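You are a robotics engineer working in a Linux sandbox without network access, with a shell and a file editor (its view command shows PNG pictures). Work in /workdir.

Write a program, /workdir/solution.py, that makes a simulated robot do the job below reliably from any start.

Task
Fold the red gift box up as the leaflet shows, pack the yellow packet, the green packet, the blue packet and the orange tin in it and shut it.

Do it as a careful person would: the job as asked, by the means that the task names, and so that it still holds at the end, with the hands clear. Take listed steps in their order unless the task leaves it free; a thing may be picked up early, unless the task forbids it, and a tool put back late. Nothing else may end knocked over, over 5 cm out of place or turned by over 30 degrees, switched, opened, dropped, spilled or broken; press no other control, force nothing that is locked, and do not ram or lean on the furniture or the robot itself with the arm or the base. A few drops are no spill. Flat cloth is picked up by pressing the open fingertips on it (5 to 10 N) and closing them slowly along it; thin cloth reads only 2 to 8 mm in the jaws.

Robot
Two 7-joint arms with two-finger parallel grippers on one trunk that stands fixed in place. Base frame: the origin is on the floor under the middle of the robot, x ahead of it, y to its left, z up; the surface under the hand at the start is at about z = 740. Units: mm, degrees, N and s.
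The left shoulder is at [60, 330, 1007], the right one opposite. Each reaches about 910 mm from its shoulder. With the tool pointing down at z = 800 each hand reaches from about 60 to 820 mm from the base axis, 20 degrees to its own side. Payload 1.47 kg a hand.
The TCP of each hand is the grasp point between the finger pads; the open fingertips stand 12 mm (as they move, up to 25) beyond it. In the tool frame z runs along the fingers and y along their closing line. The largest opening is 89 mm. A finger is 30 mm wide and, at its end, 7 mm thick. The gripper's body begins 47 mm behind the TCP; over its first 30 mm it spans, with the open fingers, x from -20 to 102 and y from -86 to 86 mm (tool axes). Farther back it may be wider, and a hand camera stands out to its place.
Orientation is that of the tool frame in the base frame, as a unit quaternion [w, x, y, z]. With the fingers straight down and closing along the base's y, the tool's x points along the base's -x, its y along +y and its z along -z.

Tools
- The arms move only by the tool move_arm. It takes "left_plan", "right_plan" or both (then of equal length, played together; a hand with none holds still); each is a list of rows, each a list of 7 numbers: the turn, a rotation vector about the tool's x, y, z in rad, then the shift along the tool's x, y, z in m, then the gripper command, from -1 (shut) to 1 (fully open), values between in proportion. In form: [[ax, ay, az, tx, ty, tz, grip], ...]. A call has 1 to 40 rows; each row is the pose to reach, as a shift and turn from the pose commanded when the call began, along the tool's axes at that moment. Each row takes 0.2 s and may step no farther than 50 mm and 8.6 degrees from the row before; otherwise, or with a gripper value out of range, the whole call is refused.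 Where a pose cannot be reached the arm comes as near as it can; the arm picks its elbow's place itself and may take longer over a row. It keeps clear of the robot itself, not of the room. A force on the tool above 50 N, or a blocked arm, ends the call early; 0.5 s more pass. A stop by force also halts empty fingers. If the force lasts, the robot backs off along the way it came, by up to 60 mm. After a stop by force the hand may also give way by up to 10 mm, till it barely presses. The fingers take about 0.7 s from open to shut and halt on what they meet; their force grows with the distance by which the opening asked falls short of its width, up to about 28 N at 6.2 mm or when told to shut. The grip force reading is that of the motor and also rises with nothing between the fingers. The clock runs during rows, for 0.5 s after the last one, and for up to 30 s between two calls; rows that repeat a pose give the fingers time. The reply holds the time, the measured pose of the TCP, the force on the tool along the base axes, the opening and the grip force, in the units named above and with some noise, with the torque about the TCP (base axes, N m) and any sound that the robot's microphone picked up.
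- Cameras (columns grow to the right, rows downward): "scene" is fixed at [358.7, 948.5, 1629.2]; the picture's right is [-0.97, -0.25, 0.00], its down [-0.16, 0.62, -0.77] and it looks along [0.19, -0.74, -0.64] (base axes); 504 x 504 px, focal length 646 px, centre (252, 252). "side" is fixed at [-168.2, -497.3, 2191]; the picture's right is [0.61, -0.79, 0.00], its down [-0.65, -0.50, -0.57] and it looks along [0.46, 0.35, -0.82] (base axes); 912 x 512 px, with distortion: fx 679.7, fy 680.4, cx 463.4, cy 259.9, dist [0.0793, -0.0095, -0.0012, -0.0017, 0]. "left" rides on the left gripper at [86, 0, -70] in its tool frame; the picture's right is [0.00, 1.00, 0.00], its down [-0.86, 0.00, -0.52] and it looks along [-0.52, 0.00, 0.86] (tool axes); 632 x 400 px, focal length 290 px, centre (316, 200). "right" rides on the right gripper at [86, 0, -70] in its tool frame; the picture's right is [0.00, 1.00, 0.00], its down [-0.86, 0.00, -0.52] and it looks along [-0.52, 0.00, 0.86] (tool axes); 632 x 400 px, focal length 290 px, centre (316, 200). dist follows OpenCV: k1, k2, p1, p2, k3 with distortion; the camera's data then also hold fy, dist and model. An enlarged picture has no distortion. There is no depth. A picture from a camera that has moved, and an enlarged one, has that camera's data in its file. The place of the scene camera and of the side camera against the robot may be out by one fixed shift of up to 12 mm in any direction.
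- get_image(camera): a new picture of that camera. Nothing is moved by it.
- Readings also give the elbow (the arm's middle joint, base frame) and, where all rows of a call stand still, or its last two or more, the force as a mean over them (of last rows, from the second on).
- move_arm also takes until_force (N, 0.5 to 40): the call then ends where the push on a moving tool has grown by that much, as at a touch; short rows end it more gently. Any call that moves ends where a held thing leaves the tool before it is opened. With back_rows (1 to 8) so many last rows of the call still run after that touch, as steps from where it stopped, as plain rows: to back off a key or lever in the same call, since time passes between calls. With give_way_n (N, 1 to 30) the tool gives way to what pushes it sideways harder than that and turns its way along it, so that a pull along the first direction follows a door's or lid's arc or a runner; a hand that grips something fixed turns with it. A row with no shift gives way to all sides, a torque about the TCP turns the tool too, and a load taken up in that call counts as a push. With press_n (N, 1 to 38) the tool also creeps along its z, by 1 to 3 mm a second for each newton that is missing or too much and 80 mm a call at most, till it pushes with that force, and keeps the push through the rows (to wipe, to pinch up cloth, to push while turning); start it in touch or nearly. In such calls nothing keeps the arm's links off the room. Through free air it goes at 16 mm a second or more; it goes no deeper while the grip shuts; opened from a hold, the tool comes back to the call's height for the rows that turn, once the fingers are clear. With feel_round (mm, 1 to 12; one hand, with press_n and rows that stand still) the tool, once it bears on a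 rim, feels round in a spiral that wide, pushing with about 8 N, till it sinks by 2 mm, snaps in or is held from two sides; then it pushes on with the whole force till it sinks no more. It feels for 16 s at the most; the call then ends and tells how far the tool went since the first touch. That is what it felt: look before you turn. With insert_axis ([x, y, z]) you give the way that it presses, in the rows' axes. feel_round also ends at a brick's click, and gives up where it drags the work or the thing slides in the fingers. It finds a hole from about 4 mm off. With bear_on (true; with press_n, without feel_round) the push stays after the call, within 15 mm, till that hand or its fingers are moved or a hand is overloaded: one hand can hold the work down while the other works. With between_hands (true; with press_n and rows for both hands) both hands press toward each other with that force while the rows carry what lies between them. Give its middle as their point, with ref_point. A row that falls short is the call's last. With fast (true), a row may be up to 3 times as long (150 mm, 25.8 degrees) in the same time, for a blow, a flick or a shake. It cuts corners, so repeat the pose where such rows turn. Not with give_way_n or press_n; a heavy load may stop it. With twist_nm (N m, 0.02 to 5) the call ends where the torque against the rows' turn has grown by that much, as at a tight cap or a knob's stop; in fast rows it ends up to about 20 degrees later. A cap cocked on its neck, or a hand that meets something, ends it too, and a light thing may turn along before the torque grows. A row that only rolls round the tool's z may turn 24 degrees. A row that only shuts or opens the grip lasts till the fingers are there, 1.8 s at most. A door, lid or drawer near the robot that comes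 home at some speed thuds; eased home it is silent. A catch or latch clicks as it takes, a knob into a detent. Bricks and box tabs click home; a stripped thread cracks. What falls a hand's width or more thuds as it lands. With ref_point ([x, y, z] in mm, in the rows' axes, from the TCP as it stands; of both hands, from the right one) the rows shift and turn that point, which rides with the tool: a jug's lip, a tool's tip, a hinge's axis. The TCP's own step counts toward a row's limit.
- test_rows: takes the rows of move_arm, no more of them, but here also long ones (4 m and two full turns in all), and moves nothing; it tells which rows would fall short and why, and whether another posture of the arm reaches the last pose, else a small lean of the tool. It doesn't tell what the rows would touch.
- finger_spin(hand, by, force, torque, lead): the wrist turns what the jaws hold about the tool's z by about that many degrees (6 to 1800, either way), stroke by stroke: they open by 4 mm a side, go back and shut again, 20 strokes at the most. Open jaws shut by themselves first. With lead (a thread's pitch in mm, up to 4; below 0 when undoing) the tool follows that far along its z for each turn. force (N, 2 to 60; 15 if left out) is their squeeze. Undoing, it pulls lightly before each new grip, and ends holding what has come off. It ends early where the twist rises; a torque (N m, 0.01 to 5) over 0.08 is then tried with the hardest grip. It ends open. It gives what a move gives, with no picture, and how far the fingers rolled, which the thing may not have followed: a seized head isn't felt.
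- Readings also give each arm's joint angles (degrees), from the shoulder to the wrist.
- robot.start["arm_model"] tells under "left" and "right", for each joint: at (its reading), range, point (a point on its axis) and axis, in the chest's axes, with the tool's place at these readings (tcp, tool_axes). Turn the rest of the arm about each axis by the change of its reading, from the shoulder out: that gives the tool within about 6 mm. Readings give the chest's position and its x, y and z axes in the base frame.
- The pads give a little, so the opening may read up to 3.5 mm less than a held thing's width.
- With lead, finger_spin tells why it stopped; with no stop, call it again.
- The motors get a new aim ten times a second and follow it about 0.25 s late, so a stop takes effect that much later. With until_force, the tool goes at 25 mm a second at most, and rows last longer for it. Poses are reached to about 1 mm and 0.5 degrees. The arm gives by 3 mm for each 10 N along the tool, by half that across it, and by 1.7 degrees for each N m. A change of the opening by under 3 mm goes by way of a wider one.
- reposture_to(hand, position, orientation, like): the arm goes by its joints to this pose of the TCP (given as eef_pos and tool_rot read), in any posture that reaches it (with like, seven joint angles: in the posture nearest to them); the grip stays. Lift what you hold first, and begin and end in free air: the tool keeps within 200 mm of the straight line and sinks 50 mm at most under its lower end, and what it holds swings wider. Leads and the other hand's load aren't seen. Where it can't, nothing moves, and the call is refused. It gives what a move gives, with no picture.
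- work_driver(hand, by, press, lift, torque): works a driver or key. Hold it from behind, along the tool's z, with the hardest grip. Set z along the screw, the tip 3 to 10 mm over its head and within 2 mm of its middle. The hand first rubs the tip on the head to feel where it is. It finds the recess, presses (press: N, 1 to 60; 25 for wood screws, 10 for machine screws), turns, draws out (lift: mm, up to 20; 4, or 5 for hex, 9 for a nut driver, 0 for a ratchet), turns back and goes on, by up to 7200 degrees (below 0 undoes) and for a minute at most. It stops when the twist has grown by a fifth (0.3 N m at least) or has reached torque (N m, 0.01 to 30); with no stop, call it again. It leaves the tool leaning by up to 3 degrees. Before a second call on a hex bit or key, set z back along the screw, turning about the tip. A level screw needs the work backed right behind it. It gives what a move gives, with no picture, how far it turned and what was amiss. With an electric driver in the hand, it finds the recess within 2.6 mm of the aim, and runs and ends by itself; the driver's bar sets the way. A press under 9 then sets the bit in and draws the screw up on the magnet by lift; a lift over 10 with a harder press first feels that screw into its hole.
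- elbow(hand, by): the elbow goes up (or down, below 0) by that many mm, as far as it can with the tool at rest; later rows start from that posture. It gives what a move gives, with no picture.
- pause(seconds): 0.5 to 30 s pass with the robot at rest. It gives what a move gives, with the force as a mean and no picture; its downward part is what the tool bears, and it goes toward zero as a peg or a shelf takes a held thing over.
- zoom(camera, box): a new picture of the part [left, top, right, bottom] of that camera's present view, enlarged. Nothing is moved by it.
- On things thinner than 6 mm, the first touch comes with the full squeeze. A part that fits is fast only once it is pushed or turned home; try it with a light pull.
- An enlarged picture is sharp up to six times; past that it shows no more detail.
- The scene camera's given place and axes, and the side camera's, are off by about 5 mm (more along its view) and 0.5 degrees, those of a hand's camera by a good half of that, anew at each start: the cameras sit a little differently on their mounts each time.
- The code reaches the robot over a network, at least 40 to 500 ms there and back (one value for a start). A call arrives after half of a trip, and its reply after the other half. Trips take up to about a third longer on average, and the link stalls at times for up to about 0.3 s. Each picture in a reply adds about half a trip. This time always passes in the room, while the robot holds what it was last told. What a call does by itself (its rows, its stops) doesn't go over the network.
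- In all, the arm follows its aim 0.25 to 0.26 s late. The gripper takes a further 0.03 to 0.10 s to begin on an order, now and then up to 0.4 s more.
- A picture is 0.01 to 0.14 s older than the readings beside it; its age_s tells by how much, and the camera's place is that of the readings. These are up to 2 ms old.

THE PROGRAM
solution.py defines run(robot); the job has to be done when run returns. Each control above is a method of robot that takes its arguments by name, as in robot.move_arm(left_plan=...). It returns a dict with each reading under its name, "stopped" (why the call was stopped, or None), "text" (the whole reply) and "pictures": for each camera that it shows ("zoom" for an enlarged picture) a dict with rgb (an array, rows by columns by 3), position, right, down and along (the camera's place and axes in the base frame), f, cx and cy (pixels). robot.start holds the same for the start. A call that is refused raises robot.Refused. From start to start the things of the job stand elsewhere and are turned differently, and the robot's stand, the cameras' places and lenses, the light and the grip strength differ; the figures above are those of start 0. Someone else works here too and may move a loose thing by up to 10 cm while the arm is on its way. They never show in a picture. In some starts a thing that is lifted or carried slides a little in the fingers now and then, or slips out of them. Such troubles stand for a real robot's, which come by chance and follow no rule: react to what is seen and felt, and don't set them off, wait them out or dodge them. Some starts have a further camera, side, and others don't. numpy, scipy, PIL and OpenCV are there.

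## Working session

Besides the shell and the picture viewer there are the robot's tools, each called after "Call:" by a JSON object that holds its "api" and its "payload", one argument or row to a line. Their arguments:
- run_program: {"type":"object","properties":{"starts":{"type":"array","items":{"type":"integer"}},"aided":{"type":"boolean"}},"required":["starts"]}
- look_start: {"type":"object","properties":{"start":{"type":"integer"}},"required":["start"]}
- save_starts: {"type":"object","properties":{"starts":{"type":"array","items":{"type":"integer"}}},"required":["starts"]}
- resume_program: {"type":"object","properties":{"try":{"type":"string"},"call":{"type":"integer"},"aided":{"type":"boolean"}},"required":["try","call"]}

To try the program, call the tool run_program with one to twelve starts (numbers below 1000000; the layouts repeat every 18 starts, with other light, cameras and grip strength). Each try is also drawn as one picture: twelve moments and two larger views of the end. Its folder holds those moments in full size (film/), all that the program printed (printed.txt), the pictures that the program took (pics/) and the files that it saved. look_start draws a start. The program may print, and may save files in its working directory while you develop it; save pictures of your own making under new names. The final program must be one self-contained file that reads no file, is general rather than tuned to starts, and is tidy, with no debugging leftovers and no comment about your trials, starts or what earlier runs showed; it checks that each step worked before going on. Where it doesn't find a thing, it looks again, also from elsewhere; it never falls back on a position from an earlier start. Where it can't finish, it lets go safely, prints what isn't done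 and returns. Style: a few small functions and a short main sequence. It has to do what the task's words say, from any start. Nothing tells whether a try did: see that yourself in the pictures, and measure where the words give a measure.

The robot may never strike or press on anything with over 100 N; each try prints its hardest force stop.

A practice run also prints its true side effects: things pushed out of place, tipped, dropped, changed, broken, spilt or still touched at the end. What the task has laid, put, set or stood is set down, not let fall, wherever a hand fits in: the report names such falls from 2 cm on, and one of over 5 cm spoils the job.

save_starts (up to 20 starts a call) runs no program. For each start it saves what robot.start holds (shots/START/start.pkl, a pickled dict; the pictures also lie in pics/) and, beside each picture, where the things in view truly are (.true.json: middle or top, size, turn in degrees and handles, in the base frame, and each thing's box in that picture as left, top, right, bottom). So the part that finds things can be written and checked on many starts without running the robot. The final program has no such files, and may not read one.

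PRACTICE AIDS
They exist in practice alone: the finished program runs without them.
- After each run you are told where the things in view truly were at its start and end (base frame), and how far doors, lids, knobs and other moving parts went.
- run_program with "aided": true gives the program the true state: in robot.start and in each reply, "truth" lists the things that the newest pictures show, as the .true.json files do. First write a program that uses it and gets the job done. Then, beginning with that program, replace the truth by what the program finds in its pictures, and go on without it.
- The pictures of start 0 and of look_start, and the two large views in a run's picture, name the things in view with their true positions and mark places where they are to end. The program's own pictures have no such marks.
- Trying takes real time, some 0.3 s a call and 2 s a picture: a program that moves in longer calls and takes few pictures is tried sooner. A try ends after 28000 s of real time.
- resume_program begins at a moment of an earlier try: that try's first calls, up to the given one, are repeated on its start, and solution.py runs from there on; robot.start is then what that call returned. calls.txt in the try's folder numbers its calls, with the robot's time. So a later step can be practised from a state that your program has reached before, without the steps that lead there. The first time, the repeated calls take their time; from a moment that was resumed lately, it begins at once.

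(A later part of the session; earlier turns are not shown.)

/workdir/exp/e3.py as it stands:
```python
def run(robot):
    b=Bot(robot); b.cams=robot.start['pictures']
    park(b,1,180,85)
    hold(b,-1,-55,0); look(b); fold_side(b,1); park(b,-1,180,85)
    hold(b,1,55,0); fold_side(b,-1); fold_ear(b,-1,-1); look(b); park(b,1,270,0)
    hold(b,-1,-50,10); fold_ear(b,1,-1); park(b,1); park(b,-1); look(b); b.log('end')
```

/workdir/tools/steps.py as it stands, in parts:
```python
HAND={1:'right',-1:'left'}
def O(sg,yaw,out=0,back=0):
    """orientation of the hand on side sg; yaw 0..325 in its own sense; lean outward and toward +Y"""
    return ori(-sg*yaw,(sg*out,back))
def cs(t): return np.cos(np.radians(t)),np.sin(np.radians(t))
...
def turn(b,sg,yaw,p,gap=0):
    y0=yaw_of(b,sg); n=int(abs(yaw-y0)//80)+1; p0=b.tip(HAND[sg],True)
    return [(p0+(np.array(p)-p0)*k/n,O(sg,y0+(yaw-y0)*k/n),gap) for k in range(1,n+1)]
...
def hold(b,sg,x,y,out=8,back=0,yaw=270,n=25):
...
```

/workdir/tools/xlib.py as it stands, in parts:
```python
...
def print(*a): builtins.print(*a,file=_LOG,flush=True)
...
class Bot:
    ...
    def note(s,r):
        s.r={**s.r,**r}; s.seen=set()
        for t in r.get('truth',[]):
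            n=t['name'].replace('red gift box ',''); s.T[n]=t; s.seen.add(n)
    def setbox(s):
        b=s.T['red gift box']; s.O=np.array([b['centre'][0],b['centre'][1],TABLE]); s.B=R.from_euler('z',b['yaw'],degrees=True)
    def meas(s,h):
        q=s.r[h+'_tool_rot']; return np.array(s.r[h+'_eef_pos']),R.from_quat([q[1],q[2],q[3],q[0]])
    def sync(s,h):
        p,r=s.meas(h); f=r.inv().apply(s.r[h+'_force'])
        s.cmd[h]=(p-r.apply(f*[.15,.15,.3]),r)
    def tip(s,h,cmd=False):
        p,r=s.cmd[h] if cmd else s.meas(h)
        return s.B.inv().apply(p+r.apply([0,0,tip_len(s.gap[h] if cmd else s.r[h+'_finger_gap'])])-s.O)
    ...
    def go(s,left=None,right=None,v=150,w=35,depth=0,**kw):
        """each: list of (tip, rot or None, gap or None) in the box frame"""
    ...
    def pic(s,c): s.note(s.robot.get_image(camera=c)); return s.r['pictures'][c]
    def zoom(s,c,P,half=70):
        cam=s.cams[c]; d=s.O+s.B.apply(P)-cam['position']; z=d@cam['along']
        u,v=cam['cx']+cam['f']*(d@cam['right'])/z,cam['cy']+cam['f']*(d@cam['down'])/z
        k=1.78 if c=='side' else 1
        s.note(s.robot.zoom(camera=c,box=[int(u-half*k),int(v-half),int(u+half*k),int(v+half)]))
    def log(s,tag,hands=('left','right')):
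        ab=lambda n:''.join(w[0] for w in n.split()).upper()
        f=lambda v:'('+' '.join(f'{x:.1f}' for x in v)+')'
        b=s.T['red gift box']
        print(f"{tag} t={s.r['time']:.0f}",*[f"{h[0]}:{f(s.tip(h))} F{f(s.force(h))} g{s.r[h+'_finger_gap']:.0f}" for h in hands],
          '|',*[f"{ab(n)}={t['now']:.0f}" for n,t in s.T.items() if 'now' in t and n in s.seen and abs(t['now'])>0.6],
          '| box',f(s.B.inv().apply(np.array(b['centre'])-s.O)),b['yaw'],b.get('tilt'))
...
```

View /workdir/pics/m.png

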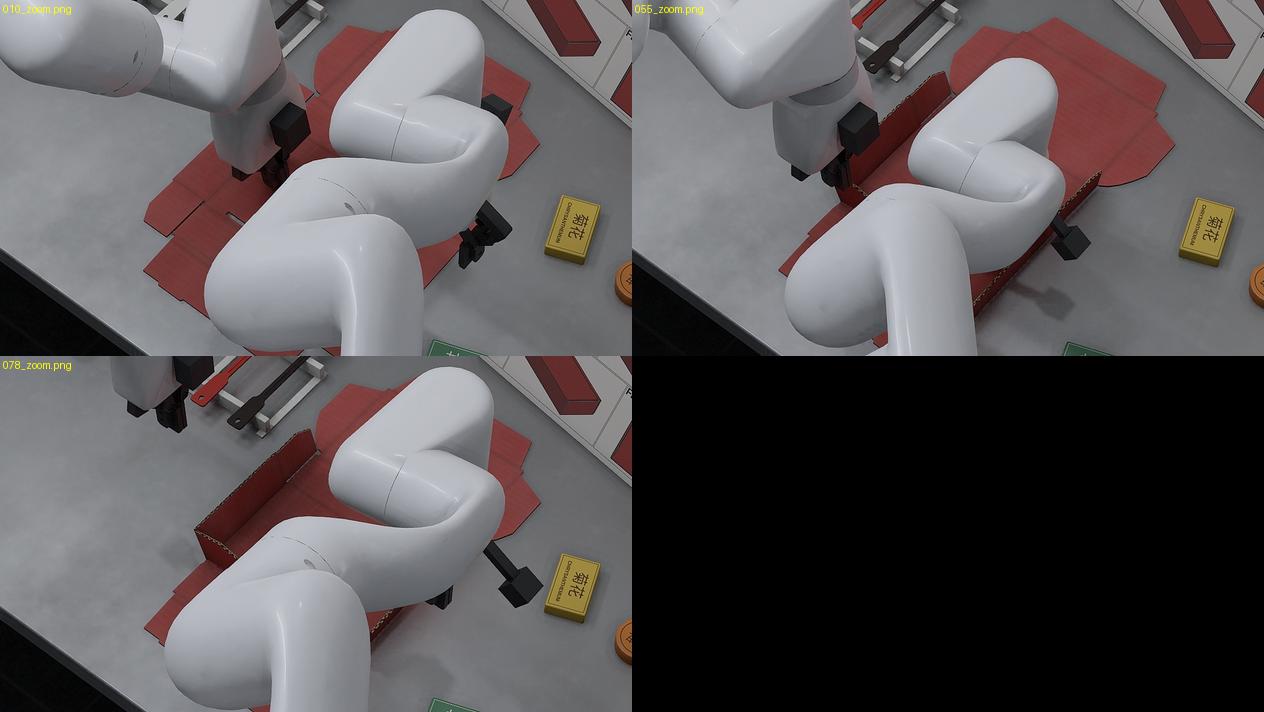

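```bash
cd /workdir; ls; cat tools/xlib.py; cat tools/steps.py; cat exp/e3.py; cat tools/mk.sh; cat tools/u.py
```

```text
exp
pics
runs
shots
solution.py
start0
tools
import numpy as np
from scipy.spatial.transform import Rotation as R
TABLE=740.0
np.set_printoptions(suppress=True,precision=1)
import builtins
_LOG=open('log.txt','w')
def print(*a): builtins.print(*a,file=_LOG,flush=True)
def unit(v):
    v=np.asarray(v,float); return v/np.linalg.norm(v)
def tip_len(gap):
    return -29.9+55*np.sqrt(1-((gap/2-9)/55)**2)
def ori(yaw=0,lean=(0,0)):
    """box-frame orientation; yaw 0: camera toward -Y, jaws along X; lean: degrees by which the wrist leans toward +X,+Y"""
    base=R.from_matrix(np.array([[0,-1,0],[-1,0,0],[0,0,-1]]).T)
    return R.from_rotvec(np.radians([-lean[1],lean[0],0]))*R.from_euler('z',yaw,degrees=True)*base
class Bot:
    def __init__(s,robot):
        s.robot=robot; s.r=robot.start; s.cmd={}; s.gap={}; s.T={}
        for h in ('left','right'):
            s.sync(h); s.gap[h]=float(np.clip(s.r[h+'_finger_gap'],0,89))
            if s.gap[h]<4: s.gap[h]=0
        s.note(s.r); s.setbox()
    def note(s,r):
        s.r={**s.r,**r}; s.seen=set()
        for t in r.get('truth',[]):
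            n=t['name'].replace('red gift box ',''); s.T[n]=t; s.seen.add(n)
    def setbox(s):
        b=s.T['red gift box']; s.O=np.array([b['centre'][0],b['centre'][1],TABLE]); s.B=R.from_euler('z',b['yaw'],degrees=True)
    def meas(s,h):
        q=s.r[h+'_tool_rot']; return np.array(s.r[h+'_eef_pos']),R.from_quat([q[1],q[2],q[3],q[0]])
    def sync(s,h):
        p,r=s.meas(h); f=r.inv().apply(s.r[h+'_force'])
        s.cmd[h]=(p-r.apply(f*[.15,.15,.3]),r)
    def tip(s,h,cmd=False):
        p,r=s.cmd[h] if cmd else s.meas(h)
        return s.B.inv().apply(p+r.apply([0,0,tip_len(s.gap[h] if cmd else s.r[h+'_finger_gap'])])-s.O)
    def rot(s,h): return s.B.inv()*s.cmd[h][1]
    def force(s,h): return s.B.inv().apply(s.r[h+'_force'])
    def go(s,left=None,right=None,v=150,w=35,depth=0,**kw):
        """each: list of (tip, rot or None, gap or None) in the box frame"""
        P={h:p for h,p in (('left',left),('right',right)) if p}
        n=max(len(p) for p in P.values())
        cur={h:(s.tip(h,True),s.rot(h),s.gap[h]) for h in P}; out={h:[] for h in P}; ends=[]
        for i in range(n):
            nxt={};k=1
            for h,p in P.items():
                a=cur[h]; q=list(p[min(i,len(p)-1)])+[None,None]
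                b=(a[0] if q[0] is None else np.array(q[0],float),a[1] if q[1] is None else q[1],a[2] if q[2] is None else q[2]); nxt[h]=b
                k=max(k,np.linalg.norm(b[0]-a[0])/(v*.2),np.degrees((a[1].inv()*b[1]).magnitude())/(w*.2),abs(b[2]-a[2])/22)
            k=int(np.ceil(k-1e-6))
            for h in P:
                a,b=cur[h],nxt[h]; rv=(a[1].inv()*b[1]).as_rotvec()
                for j in range(1,k+1):
                    t=j/k; r=s.B*a[1]*R.from_rotvec(rv*t); g=a[2]+(b[2]-a[2])*t
                    out[h].append((s.O+s.B.apply(a[0]+(b[0]-a[0])*t)-r.apply([0,0,tip_len(g)]),r,g))
            cur=nxt; ends.append(len(out[h]))
        N=len(next(iter(out.values())))
        for i in range(0,N,40):
            args={}
            for h in P:
                p0,r0=s.cmd[h]
                args[h+'_plan']=[[*(r0.inv()*r).as_rotvec(),*(r0.inv().apply(p-p0)/1000),float(np.clip(g/44.5-1,-1,1))] for p,r,g in out[h][i:i+40]]
            s.note(s.robot.move_arm(**args,**kw))
            odd=[l for l in s.r['text'].split('\n') if not l.startswith(('time','left_','right_','chest','left joints','right joints','stops so far'))]
            if odd: print('   !',' / '.join(l[:150] for l in odd if 'as much as was asked' not in l) or 'touch')
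            for h in P:
                p,r,g=out[h][i:i+40][-1]; s.gap[h]=g
                if s.r['stopped'] or 'press_n' in kw or 'give_way_n' in kw or any('reach' in l or 'short' in l for l in odd): s.sync(h)
                else: s.cmd[h]=(p,r)
            if s.r['stopped']:
                if 'left the tool' in s.r['stopped'] and depth<3 and 'until_force' not in kw:
                    rest={h:[P[h][-1]] for h in P}
                    row=int(s.r['stopped'].split()[3])+i
                    k=next((j for j,e in enumerate(ends) if e>=row),n-1)
                    rest={h:P[h][min(k,len(P[h])-1):] for h in P}
                    return s.go(**rest,v=v,w=w,depth=depth+1,**kw)
                break
        return s.r
    def pic(s,c): s.note(s.robot.get_image(camera=c)); return s.r['pictures'][c]
    def zoom(s,c,P,half=70):
        cam=s.cams[c]; d=s.O+s.B.apply(P)-cam['position']; z=d@cam['along']
        u,v=cam['cx']+cam['f']*(d@cam['right'])/z,cam['cy']+cam['f']*(d@cam['down'])/z
        k=1.78 if c=='side' else 1
        s.note(s.robot.zoom(camera=c,box=[int(u-half*k),int(v-half),int(u+half*k),int(v+half)]))
    def log(s,tag,hands=('left','right')):
        ab=lambda n:''.join(w[0] for w in n.split()).upper()
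        f=lambda v:'('+' '.join(f'{x:.1f}' for x in v)+')'
        b=s.T['red gift box']
        print(f"{tag} t={s.r['time']:.0f}",*[f"{h[0]}:{f(s.tip(h))} F{f(s.force(h))} g{s.r[h+'_finger_gap']:.0f}" for h in hands],
          '|',*[f"{ab(n)}={t['now']:.0f}" for n,t in s.T.items() if 'now' in t and n in s.seen and abs(t['now'])>0.6],
          '| box',f(s.B.inv().apply(np.array(b['centre'])-s.O)),b['yaw'],b.get('tilt'))
def camzoom(b,h,P,half):
    p,r=b.meas(h); c=p+r.apply([86,0,-70]); d=b.O+b.B.apply(P)-c
    z=d@r.apply([-.518,0,.855]); u=316+290*(d@r.apply([0,1,0]))/z; v=200+290*(d@r.apply([-.855,0,-.518]))/z
    print('zoom at',round(u),round(v),'dist',round(z))
    u=np.clip(u,half*1.58,632-half*1.58); v=np.clip(v,half,400-half)
    b.note(b.robot.zoom(camera=h,box=[int(u-half*1.58),int(v-half),int(u+half*1.58),int(v+half)]))
HAND={1:'right',-1:'left'}
def O(sg,yaw,out=0,back=0):
    """orientation of the hand on side sg; yaw 0..325 in its own sense; lean outward and toward +Y"""
    return ori(-sg*yaw,(sg*out,back))
def cs(t): return np.cos(np.radians(t)),np.sin(np.radians(t))
def yaw_of(b,sg):
    x=b.rot(HAND[sg]).apply([1,0,0]); a=np.degrees(np.arctan2(x[0],-x[1]))*-sg
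    return (a+30)%360-30
def turn(b,sg,yaw,p,gap=0):
    y0=yaw_of(b,sg); n=int(abs(yaw-y0)//80)+1; p0=b.tip(HAND[sg],True)
    return [(p0+(np.array(p)-p0)*k/n,O(sg,y0+(yaw-y0)*k/n),gap) for k in range(1,n+1)]
def park(b,sg,yaw=None,gap=None):
    h=HAND[sg]; p=b.tip(h,True); b.go(**{h:[((p[0],p[1],max(p[2],110)),)]})
    b.go(**{h:turn(b,sg,yaw if yaw is not None else yaw_of(b,sg),(sg*170,-20,150),gap)},w=42)
def hold(b,sg,x,y,out=8,back=0,yaw=270,n=25):
    h=HAND[sg]; p=b.tip(h,True); b.go(**{h:[((p[0],p[1],max(p[2],100)),)]})
    r=O(sg,yaw,out,back)
    b.go(**{h:turn(b,sg,yaw,(x,y,100))+[((x,y,10+15*np.sin(np.radians(out))),r)]},w=42)
    b.go(**{h:[((x,y,-5),)]},v=15,until_force=3)
    b.go(**{h:[(None,)]*4},press_n=n,bear_on=True); b.log('hold',(h,))
    for k in range(2):
        f=b.force(h); f[2]=0
        if np.linalg.norm(f)<2.5: break
        b.go(**{h:[(b.tip(h,True)+f*.7,)]*4},press_n=n,bear_on=True); b.log('hold',(h,))
    b.setbox()
def fold_side(b,sg):
    h=HAND[sg]; H=(h,); go=lambda p,**k:b.go(**{h:p},**k)
    r=O(sg,180,2.5)
    def P(x,z,gap=85,r=r):
        ax=r.apply([0,1,0]); ax=ax*np.sign(ax[0]*sg)
        return (np.array([sg*x,0,z])-ax*gap/2,r,gap)
    def arc(th,s,pre,gap=85):
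        c,n=cs(th); rho=49 if th<=90 else 49-s
        return P(101.5+rho*c+1.5*n-pre,max(0,1.5+rho*n-1.5*c-(s if th<=90 else 0)),gap)
    go(turn(b,sg,180,P(156,100)[0],85)+[P(156,4)],w=42)
    go([P(156,-5)],v=10,until_force=2)
    go([P(141,0)]+[arc(t,0,9) for t in range(5,31,5)],v=20); b.log('30',H)
    go([arc(t,0,1) for t in range(25,-1,-5)]+[P(158,1)],v=30); b.log('back',H)
    go([arc(8,6,5)]+[arc(t,6,np.interp(t,[15,50],[5,1])) for t in range(15,61,5)],v=30); b.log('60',H)
    g=lambda t: np.interp(t,[60,110],[85,35])
    go([arc(t,np.interp(t,[60,90],[6,10]),1,g(t)) for t in range(70,141,10)],v=50); b.log('140',H)
    b.note(b.robot.pause(seconds=10))
    go([arc(t,10,-2,g(t)) for t in range(130,59,-10)],v=50)
    p=b.tip(h,True); go([((p[0],p[1],100),)]); b.log('side done')
def fold_ear(b,sg,end,top=155):
    h=HAND[sg]; H=(h,); go=lambda p,**k:b.go(**{h:p},**k); r=O(sg,270)
    def P(ps,extra=0,z=24,rho=40):
        c,n=cs(ps); k=16.5+extra
        return ((sg*(106-rho*n+k*c),end*(66+rho*c+k*n),z),r,0)
    p=b.tip(h,True); go([((p[0],p[1],max(p[2],100)),)])
    go(turn(b,sg,270,P(0,10,100)[0])+[P(0,10)],w=42)
    go([P(t) for t in range(0,91,15)],v=60); b.log('ear90',H)
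    go([P(t) for t in np.linspace(100,top,5)],v=60); b.log('ear top',H)
    b.note(b.robot.pause(seconds=6))
    go([P(t) for t in np.linspace(top,75,7)],v=80)
    p=b.tip(h,True); go([((p[0],p[1],100),)]); b.log('ear done')
def look(b): b.zoom('side',(0,0,30),75)
def run(robot):
    b=Bot(robot); b.cams=robot.start['pictures']
    park(b,1,180,85)
    hold(b,-1,-55,0); look(b); fold_side(b,1); park(b,-1,180,85)
    hold(b,1,55,0); fold_side(b,-1); fold_ear(b,-1,-1); look(b); park(b,1,270,0)
    hold(b,-1,-50,10); fold_ear(b,1,-1); park(b,1); park(b,-1); look(b); b.log('end')
#!/bin/sh
cat /workdir/tools/xlib.py /workdir/tools/steps.py "$1" > /workdir/solution.py
import json,pickle,numpy as np,cv2
from PIL import Image
def loadpic(path):
    d=json.load(open(path.replace('.png','.json'))); d['rgb']=np.array(Image.open(path).convert('RGB')); return d
def project(c,P):
    P=np.asarray(P,float)-np.array(c['position'])
    x=P@np.array(c['right']);y=P@np.array(c['down']);z=P@np.array(c['along'])
    x=x/z;y=y/z
    if c.get('dist') is not None:
        k1,k2,p1,p2,k3=c['dist'];r2=x*x+y*y;k=1+k1*r2+k2*r2*r2+k3*r2**3
        x,y=x*k+2*p1*x*y+p2*(r2+2*x*x),y*k+p1*(r2+2*y*y)+2*p2*x*y
    u=c['cx']+c['f']*x-0.5;v=c['cy']+c.get('fy',c['f'])*y-0.5
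    return np.stack([np.where(z>0,u,-1),np.where(z>0,v,-1)],-1)
def ortho(c,ctr,yaw,xr,yr,s,z=743):
    xs=np.arange(xr[0],xr[1],1/s);ys=np.arange(yr[1],yr[0],-1/s)
    X,Y=np.meshgrid(xs,ys);a=np.radians(yaw)
    P=np.stack([ctr[0]+X*np.cos(a)-Y*np.sin(a),ctr[1]+X*np.sin(a)+Y*np.cos(a),0*X+z],-1)
    uv=project(c,P).astype(np.float32)
    return cv2.remap(c['rgb'],uv[...,0],uv[...,1],cv2.INTER_LINEAR)
def truth(i):
    seen={}
    for c in ['left','right','scene','side']:
        try: d=json.load(open(f'/workdir/shots/{i}/pics/000_{c}.true.json'))
        except: continue
        for t in d['things']: seen.setdefault(t['name'],t)
    return seen
```

View /workdir/start0/pics/000_scene.png

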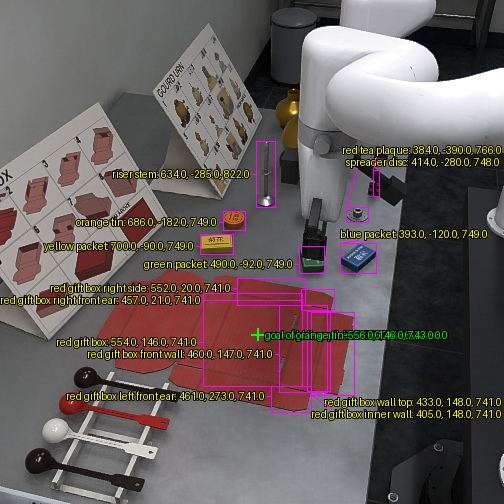

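```bash
cd /workdir; ls pics runs runs/015_start0 runs/015_start0/pics; cat runs/015_start0/log.txt; cat runs/015_start0/calls.txt | cut -c1-150 | tail -30; python3 -c "
import json
d=json.load(open('shots/0/pics/000_scene.true.json'))
for t in d['things']:
    if 'box' in t['name']: print({k:v for k,v in t.items() if k!='box'})
"
```

```text
pics:
lay1.png
lay2.png
leaf.png
m.png
oa.png
ob.png

runs:
002_start0
003_start0
004_start0
005_start0
006_start0
007_start0
008_start0
009_start0
010_start0
011_start0
012_start0
013_start0
014_start0
015_start0

runs/015_start0:
calls.txt
film
film.png
log.txt
pics
printed.txt
solution.py

runs/015_start0/pics:
000_left.json
000_left.png
000_right.json
000_right.png
000_scene.json
000_scene.png
000_side.json
000_side.png
010_zoom.json
010_zoom.png
055_zoom.json
055_zoom.png
078_zoom.json
078_zoom.png
   ! touch
hold t=18 l:(-54.6 2.8 4.1) F(-3.0 -7.3 24.4) g0 | | box (0.9 3.0 1.0) -91.0 0
hold t=20 l:(-54.7 2.8 4.1) F(-0.8 -1.9 25.9) g0 | | box (0.9 3.0 1.0) -91.0 0
   ! touch
30 t=28 r:(98.6 1.2 25.8) F(9.7 -0.9 0.7) g87 | RS=30 | box (-1.0 -0.0 1.0) -91.0 0
back t=30 r:(113.5 -0.2 2.8) F(-0.8 0.2 -0.1) g85 | RS=8 | box (-1.0 -0.0 1.0) -91.0 0
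60 t=33 r:(84.0 -0.0 37.9) F(3.1 -1.9 -0.4) g86 | RS=58 | box (-1.0 1.0 1.0) -90.0 0
140 t=36 r:(54.9 1.4 29.9) F(3.6 -2.0 4.0) g36 | RFE=-1 RS=135 RBE=-1 | box (-1.0 1.0 1.0) -90.0 0
side done t=50 l:(-56.7 0.4 4.2) F(-2.1 -0.8 25.4) g0 r:(86.4 -1.1 101.0) F(0.7 1.6 -0.1) g85 | RFE=-1 RS=81 RBE=-1 | box (-1.0 1.0 1.0) -90.0 0
   ! touch
hold t=62 r:(51.1 1.9 4.5) F(5.1 -6.8 23.6) g0 | RFE=-1 RS=80 RBE=-1 | box (-3.0 0.9 1.0) -90.0 0
hold t=63 r:(51.1 1.8 4.6) F(-0.5 0.8 24.4) g0 | RFE=-1 RS=80 RBE=-1 | box (-3.0 0.9 1.0) -90.0 0
   ! touch
30 t=70 l:(-99.2 -2.5 24.7) F(-10.2 -1.8 1.1) g87 | RFE=-1 RS=80 RBE=-1 LS=27 | box (2.0 2.0 1.0) -91.0 0
back t=73 l:(-112.4 -0.0 2.4) F(0.7 -1.0 1.3) g85 | RFE=-1 RS=80 RBE=-1 LS=7 | box (2.0 2.0 1.0) -91.0 0
60 t=76 l:(-84.5 -0.8 37.9) F(-4.2 -2.5 0.0) g86 | RFE=-1 RS=80 RBE=-1 LS=57 | box (2.0 2.0 1.0) -91.0 0
140 t=78 l:(-55.0 0.3 30.1) F(-3.5 0.7 2.8) g36 | RFE=-1 RS=80 LFE=-1 RBE=-1 LS=135 LBE=-1 | box (2.0 2.0 1.0) -91.0 0
side done t=92 l:(-85.5 1.0 97.2) F(0.1 0.2 0.3) g85 r:(56.1 0.3 4.4) F(2.0 2.1 24.5) g0 | RFE=-1 RS=80 LFE=-1 RBE=-1 LS=80 LBE=-1 | box (2.0 1.0 1.0) -91.0 0
ear90 t=99 l:(-64.5 -82.3 24.3) F(0.1 0.2 0.2) g0 | RFE=-1 RS=80 LFE=84 RBE=-1 LS=88 LBE=-1 | box (2.0 1.0 1.0) -91.0 0
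ear top t=102 l:(-72.2 -37.9 23.8) F(1.2 0.8 0.7) g0 | RFE=-1 RS=80 LFE=151 RBE=-1 LS=75 LBE=-1 | box (2.0 1.0 1.0) -91.0 0
ear done t=112 l:(-71.2 -91.0 101.2) F(-0.6 -0.2 -0.1) g0 r:(55.9 0.2 4.4) F(1.5 0.6 24.9) g0 | RFE=-1 RS=80 LFE=89 RBE=-1 LS=75 LBE=-1 | box (2.0 1.0 1.0) -91.0 0
   ! touch
hold t=121 l:(-46.4 12.2 4.6) F(-3.5 -7.9 23.8) g0 | RFE=-1 RS=80 LFE=88 RBE=-1 LS=75 LBE=-1 | box (3.0 1.0 1.0) -91.0 0
hold t=122 l:(-46.4 12.2 4.6) F(-0.2 -1.2 25.8) g0 | RFE=-1 RS=80 LFE=88 RBE=-1 LS=75 LBE=-1 | box (3.0 1.0 1.0) -91.0 0
ear90 t=127 r:(68.8 -91.7 11.8) F(0.6 -0.8 -0.5) g0 | RFE=75 RS=92 LFE=88 RBE=-1 LS=75 LBE=-1 | box (0.0 0.0 1.0) -91.0 0
ear top t=129 r:(77.3 -42.8 11.9) F(-0.1 0.2 0.5) g0 | RFE=161 RS=77 LFE=88 RBE=-1 LS=75 LBE=-1 | box (0.0 0.0 1.0) -91.0 0
ear done t=139 l:(-49.5 10.4 4.6) F(0.8 -1.7 24.4) g0 r:(74.0 -98.3 90.2) F(-0.1 -0.0 -0.6) g0 | RFE=94 RS=76 LFE=88 RBE=-1 LS=75 LBE=-1 | box (0.0 0.0 1.0) -91.0 0
end t=145 l:(-172.9 -23.6 141.0) F(0.3 -0.4 -0.3) g0 r:(171.5 -23.6 137.8) F(0.5 0.4 0.3) g0 | RFE=94 RS=76 LFE=88 RBE=-1 LS=75 LBE=-1 | box (0.0 -1.0 1.0) -91.0 0
31 88.8 s pause
32 91.1 s move_arm
33 92.3 s move_arm
34 93.1 s move_arm
35 96.7 s move_arm
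36 99.4 s move_arm
37 101.8 s move_arm
38 108.4 s pause
39 110.4 s move_arm
40 111.6 s move_arm
41 111.7 s zoom
42 113.2 s move_arm
43 114.8 s move_arm
44 115.6 s move_arm
45 117.8 s move_arm
46 119.2 s move_arm
47 120.6 s move_arm
48 122.0 s move_arm
49 122.8 s move_arm
50 125.0 s move_arm
51 127.0 s move_arm
52 128.6 s move_arm
53 135.2 s pause
54 138.0 s move_arm
55 139.2 s move_arm
56 140.0 s move_arm
57 141.6 s move_arm
58 143.0 s move_arm
59 144.8 s move_arm
60 144.9 s zoom
{'name': 'red gift box', 'centre': [554.0, 146.0, 741.0], 'size': [203.0, 138.0, 3.0], 'yaw': -91.0, 'tilt': 0, 'foot_top_z': [740.0, 743.0]}
{'name': 'red gift box inside', 'top': [556.0, 146.0, 743.0], 'size': [176.0, 101.0], 'yaw': -91.0}
{'name': 'red gift box right front ear', 'centre': [457.0, 21.0, 741.0], 'handles': [[435.0, 26.0, 741.0]], 'moves': 'turns', 'axis': [0.02, 1.0, 0.0], 'pivot': [487.0, 20.0, 741.0], 'now': -0.0, 'shut_open': [90.0, 0.0]}
{'name': 'red gift box right side', 'centre': [552.0, 20.0, 741.0], 'moves': 'turns', 'axis': [-1.0, 0.02, 0.0], 'pivot': [553.0, 44.0, 741.0], 'now': 0.0, 'shut_open': [90.0, 0.0]}
{'name': 'red gift box left front ear', 'centre': [461.0, 273.0, 741.0], 'handles': [[438.0, 264.0, 741.0]], 'moves': 'turns', 'axis': [0.02, 1.0, 0.0], 'pivot': [491.0, 274.0, 741.0], 'now': -0.0, 'shut_open': [90.0, 0.0]}
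{'name': 'red gift box wall top', 'centre': [433.0, 148.0, 741.0], 'moves': 'turns', 'axis': [0.02, 1.0, 0.0], 'pivot': [436.0, 148.0, 741.0], 'now': -0.0, 'shut_open': [90.0, 0.0]}
{'name': 'red gift box front wall', 'centre': [460.0, 147.0, 741.0], 'moves': 'turns', 'axis': [0.02, 1.0, 0.0], 'pivot': [485.0, 147.0, 741.0], 'now': -0.0, 'shut_open': [90.0, 0.0]}
{'name': 'red gift box inner wall', 'centre': [405.0, 148.0, 741.0], 'handles': [[389.0, 148.0, 741.0]], 'moves': 'turns', 'axis': [0.02, 1.0, 0.0], 'pivot': [429.0, 148.0, 741.0], 'now': -0.0, 'shut_open': [90.0, 0.0]}
```

View /workdir/pics/leaf.png

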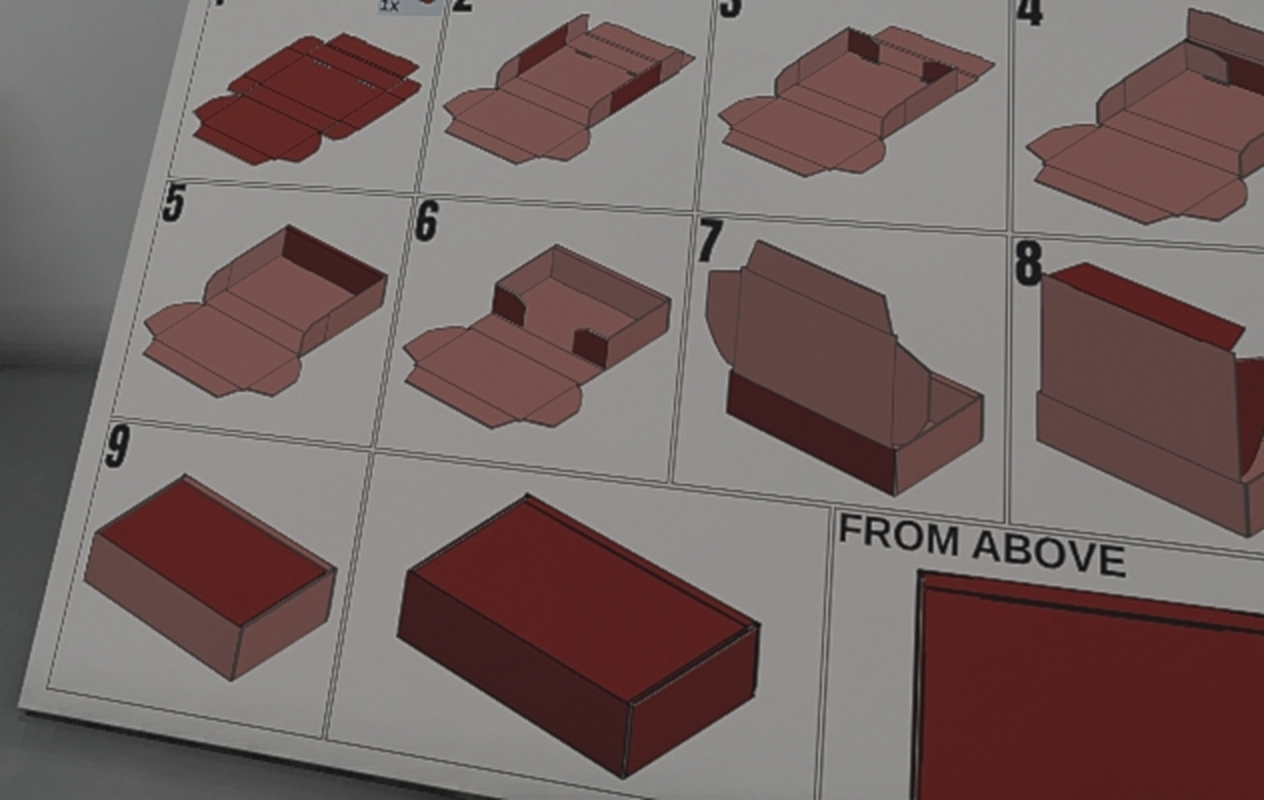

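View /workdir/runs/015_start0/pics/078_zoom.png

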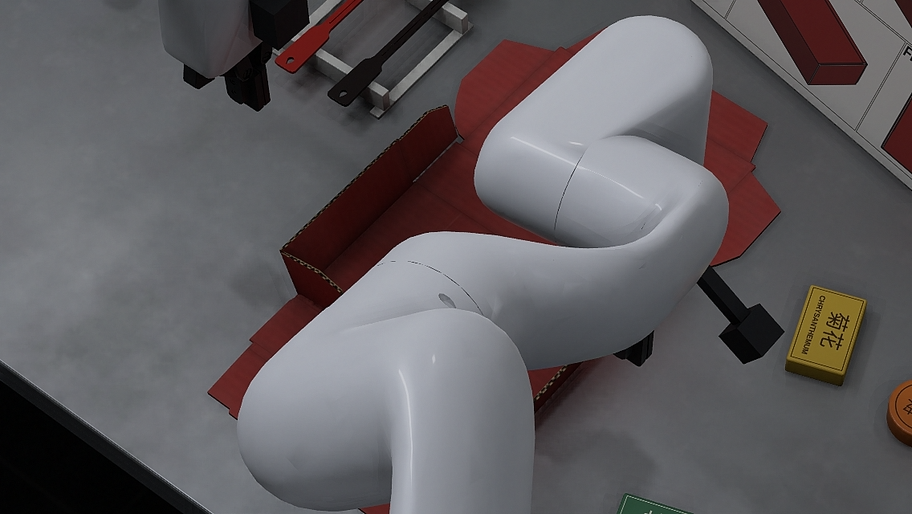

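```bash
cd /workdir; python3 - <<'E'
s=open('tools/xlib.py').read()
s=s.replace("""        s.note(s.r); s.setbox()
""","""        s.note(s.r); s.cams=dict(robot.start.get('pictures') or {})
        for c in ('scene','side'):
            if c not in s.cams: s.cams[c]=s.pic(c)
        s.setbox()
""")
s=s.replace("""                else: s.cmd[h]=(p,r)
""","""                else:
                    s.cmd[h]=(p,r); e=np.linalg.norm(s.meas(h)[0]-p)
                    if e>2.5 and np.linalg.norm(s.r[h+'_force'])<1.8: print('   resync',h,s.B.inv().apply(s.meas(h)[0]-p)); s.sync(h)
""")
s=s.replace("'left joints','right joints','stops so far'))]","'left joints','right joints','stops so far','truth'))]")
open('tools/xlib.py','w').write(s)
s=open('tools/steps.py').read()
s+='''
def jaw(r,toward):
    ax=r.apply([0,1,0]); return ax*np.sign(ax@toward)
def chain(a1,a2,a3,rho,off=1.5):
    p=np.array([-69,1.5]); t=0
    for a,l in ((a1,49),(a2,7),(a3,rho)):
        t+=a; c,n=cs(t); p=p+l*np.array([-c,n])
    return p+off*np.array([-n,-c])
def lift_front(b,sg,x=20):
    h=HAND[sg]; H=(h,); go=lambda p,**k:b.go(**{h:p},**k); r=O(sg,270,0,-2.5)
    def A(y,z,gap=85): return (np.array([sg*x,y,z])+jaw(r,[0,1,0])*gap/2,r,gap)
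    p=b.tip(h,True); go([((p[0],p[1],max(p[2],100)),)])
    go(turn(b,sg,270,A(-178,100)[0],85)+[A(-178,4)],w=42)
    go([A(-178,-5)],v=10,until_force=2)
    def arc(t,pre):
        y,z=chain(t,t*.3,t*.25,46.5); return A(y+pre,max(z,0))
    go([A(-171.5+7,0)]+[arc(t,7) for t in range(3,13,3)],v=20); b.log('12',H)
    go([arc(t,7) for t in range(15,34,3)],v=25); b.log('33',H)
    go([arc(t,0) for t in range(30,-1,-5)]+[A(-180,2)],v=40); b.log('back',H)
'''
open('tools/steps.py','w').write(s)
open('exp/e4.py','w').write('''def run(robot):
    b=Bot(robot); b.log('start')
    hold(b,-1,-65,25,out=10); b.pic('scene'); lift_front(b,1); b.zoom('scene',(0,-90,30),70); b.log('end')
''')
E
tools/mk.sh exp/e4.py; cat tools/lg
```

```text
#!/bin/sh
d=$(ls -d /workdir/runs/* | tail -${1:-1} | head -1); echo $d; cat $d/log.txt; tail -5 $d/printed.txt
```

Call:
{"api": "resume_program", "payload": {
  "try": "015_start0",
  "call": 59,
  "aided": true
}}

```text
start 0: the program ran to its end; ended at 169 s after 15 calls; force stops 0; side effects: gift is still touched; picture: runs/016_start0/film.png
truly, at the start (base frame, mm): red gift box middle [554.0, 146.0, 741.0], turned -91.0 degrees; yellow packet middle [700.0, -90.0, 749.0], turned -161.0 degrees; red gift box inside top [556.0, 146.0, 743.0], turned -91.0 degrees; green packet middle [490.0, -92.0, 749.0], turned -72.0 degrees; blue packet middle [393.0, -120.0, 749.0], turned 62.0 degrees; orange tin middle [686.0, -182.0, 749.0], turned 95.0 degrees; herb basket middle [519.0, -275.0, 767.0], turned 90.0 degrees; spreader disc middle [414.0, -280.0, 748.0], turned 90.0 degrees; red gift box right front ear middle [457.0, 21.0, 741.0], turned to -0.0 degrees (shut 90.0, open 0.0); riser stem middle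 [634.0, -285.0, 822.0], turned 90.0 degrees; red gift box right side middle [552.0, 20.0, 741.0], turned to 0.0 degrees (shut 90.0, open 0.0); red gift box left front ear middle [461.0, 273.0, 741.0], turned to -0.0 degrees (shut 90.0, open 0.0); red gift box wall top middle [433.0, 148.0, 741.0], turned to -0.0 degrees (shut 90.0, open 0.0); red gift box front wall middle [460.0, 147.0, 741.0], turned to -0.0 degrees (shut 90.0, open 0.0); red gift box inner wall middle [405.0, 148.0, 741.0], turned to -0.0 degrees (shut 90.0, open 0.0); red tea plaque middle [384.0, -390.0, 766.0], turned -90.0 degrees
truly, at the end (base frame, mm): red gift box middle [561.0, 145.0, 741.0], turned -91.0 degrees; yellow packet middle [700.0, -90.0, 749.0], turned -161.0 degrees; red gift box inside top [563.0, 145.0, 743.0], turned -91.0 degrees; green packet middle [490.0, -92.0, 749.0], turned -72.0 degrees; blue packet middle [393.0, -120.0, 749.0], turned 62.0 degrees; orange tin middle [686.0, -182.0, 749.0], turned 95.0 degrees; red gift box inner wall middle [412.0, 146.0, 742.0], turned to -1.3 degrees (shut 90.0, open 0.0); red gift box wall top middle [439.0, 146.0, 742.0], turned to -0.3 degrees (shut 90.0, open 0.0); red gift box left side middle [562.0, 253.0, 765.0], turned to 74.0 degrees (shut 90.0, open 0.0); red gift box front wall middle [467.0, 146.0, 742.0], turned to 0.8 degrees (shut 90.0, open 0.0); red gift box left back ear middle [655.0, 253.0, 765.0], turned to -1.2 degrees (shut 90.0, open 0.0); red gift box left front ear middle [495.0, 226.0, 773.0], turned to 88.4 degrees (shut 90.0, open 0.0); red gift box back wall middle [655.0, 144.0, 741.0], turned to 0.2 degrees (shut 90.0, open 0.0); red gift box right front ear middle [497.0, 66.0, 773.0],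 turned to 95.1 degrees (shut 90.0, open 0.0); red gift box right side middle [560.0, 37.0, 765.0], turned to 75.7 degrees (shut 90.0, open 0.0); red gift box left lid wing middle [747.0, 259.0, 742.0], turned to 0.0 degrees (shut 90.0, open 0.0)
truly, parts that move: red gift box right front ear turns from 90 (shut) to 0 (open) degrees: -0 at the start, -2.2 to 162.4 on the way, 95.1 at the end; red gift box right side turns from 90 (shut) to 0 (open) degrees: 0 at the start, 0 to 135.4 on the way, 75.7 at the end; red gift box left front ear turns from 90 (shut) to 0 (open) degrees: -0 at the start, -2.3 to 151.1 on the way, 88.4 at the end; red gift box wall top turns from 90 (shut) to 0 (open) degrees: -0 at the start, -0.3 to 7.9 on the way, -0.3 at the end; red gift box front wall turns from 90 (shut) to 0 (open) degrees: -0 at the start, -0 to 6.5 on the way, 0.8 at the end; red gift box inner wall turns from 90 (shut) to 0 (open) degrees: -0 at the start, -1.3 to 7.3 on the way, -1.3 at the end; red gift box right back ear turns from 90 (shut) to 0 (open) degrees: 0 at the start, -2.1 to 0.1 on the way, -1.2 at the end; red gift box back wall turns from 90 (shut) to 0 (open) degrees: -0 at the start, -0 to 0.2 on the way, 0.2 at the end
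```

```bash
cd /workdir; tools/lg
```

```text
/workdir/runs/016_start0
start t=144 l:(-172.2 -21.8 140.4) F(-0.1 -0.3 -0.2) g0 r:(172.9 -21.1 137.4) F(-0.1 -0.0 -0.3) g0 | RS=76 LS=74 RFE=95 LFE=88 RBE=-1 LBE=-1 | box (0.0 0.0 2.0) -91.0 0
   resync left [-2.3 -1.   1.2]
   ! touch
hold t=151 l:(-62.4 28.1 4.7) F(-3.6 -9.1 26.4) g0 | RS=76 LS=74 RFE=95 LFE=88 LBE=-1 | box (1.0 2.0 1.0) -91.0 0
hold t=152 l:(-62.5 28.1 4.8) F(-0.5 1.3 25.6) g0 | RS=76 LS=74 RFE=95 LFE=88 LBE=-1 | box (1.0 2.0 1.0) -91.0 0
   resync right [-1.2 -2.5 -0.9]
   ! touch
12 t=161 r:(19.9 -122.3 26.3) F(3.3 -9.1 1.4) g86 | RS=76 LS=74 RFE=95 LFE=88 LBE=-1 FW=6 WT=8 IW=7 | box (-0.0 2.0 1.0) -91.0 0
   resync right [1.  2.8 0.7]
33 t=165 r:(21.0 -93.3 70.8) F(-0.8 0.5 -0.4) g85 | RS=76 LS=74 RFE=95 LFE=88 LBE=-1 FW=1 IW=-1 | box (-0.0 2.0 1.0) -91.0 0
back t=169 r:(19.4 -138.7 2.6) F(-0.7 0.4 0.7) g85 | RS=76 LS=74 RFE=95 LFE=88 LBE=-1 FW=1 IW=-1 | box (-0.0 2.0 1.0) -91.0 0
end t=169 l:(-63.7 27.0 4.8) F(-0.9 2.6 24.4) g0 r:(19.4 -138.7 2.6) F(-0.7 0.4 0.7) g85 | RS=76 LS=74 RFE=95 LFE=88 LBE=-1 FW=1 IW=-1 | box (-0.0 2.0 1.0) -91.0 0
```

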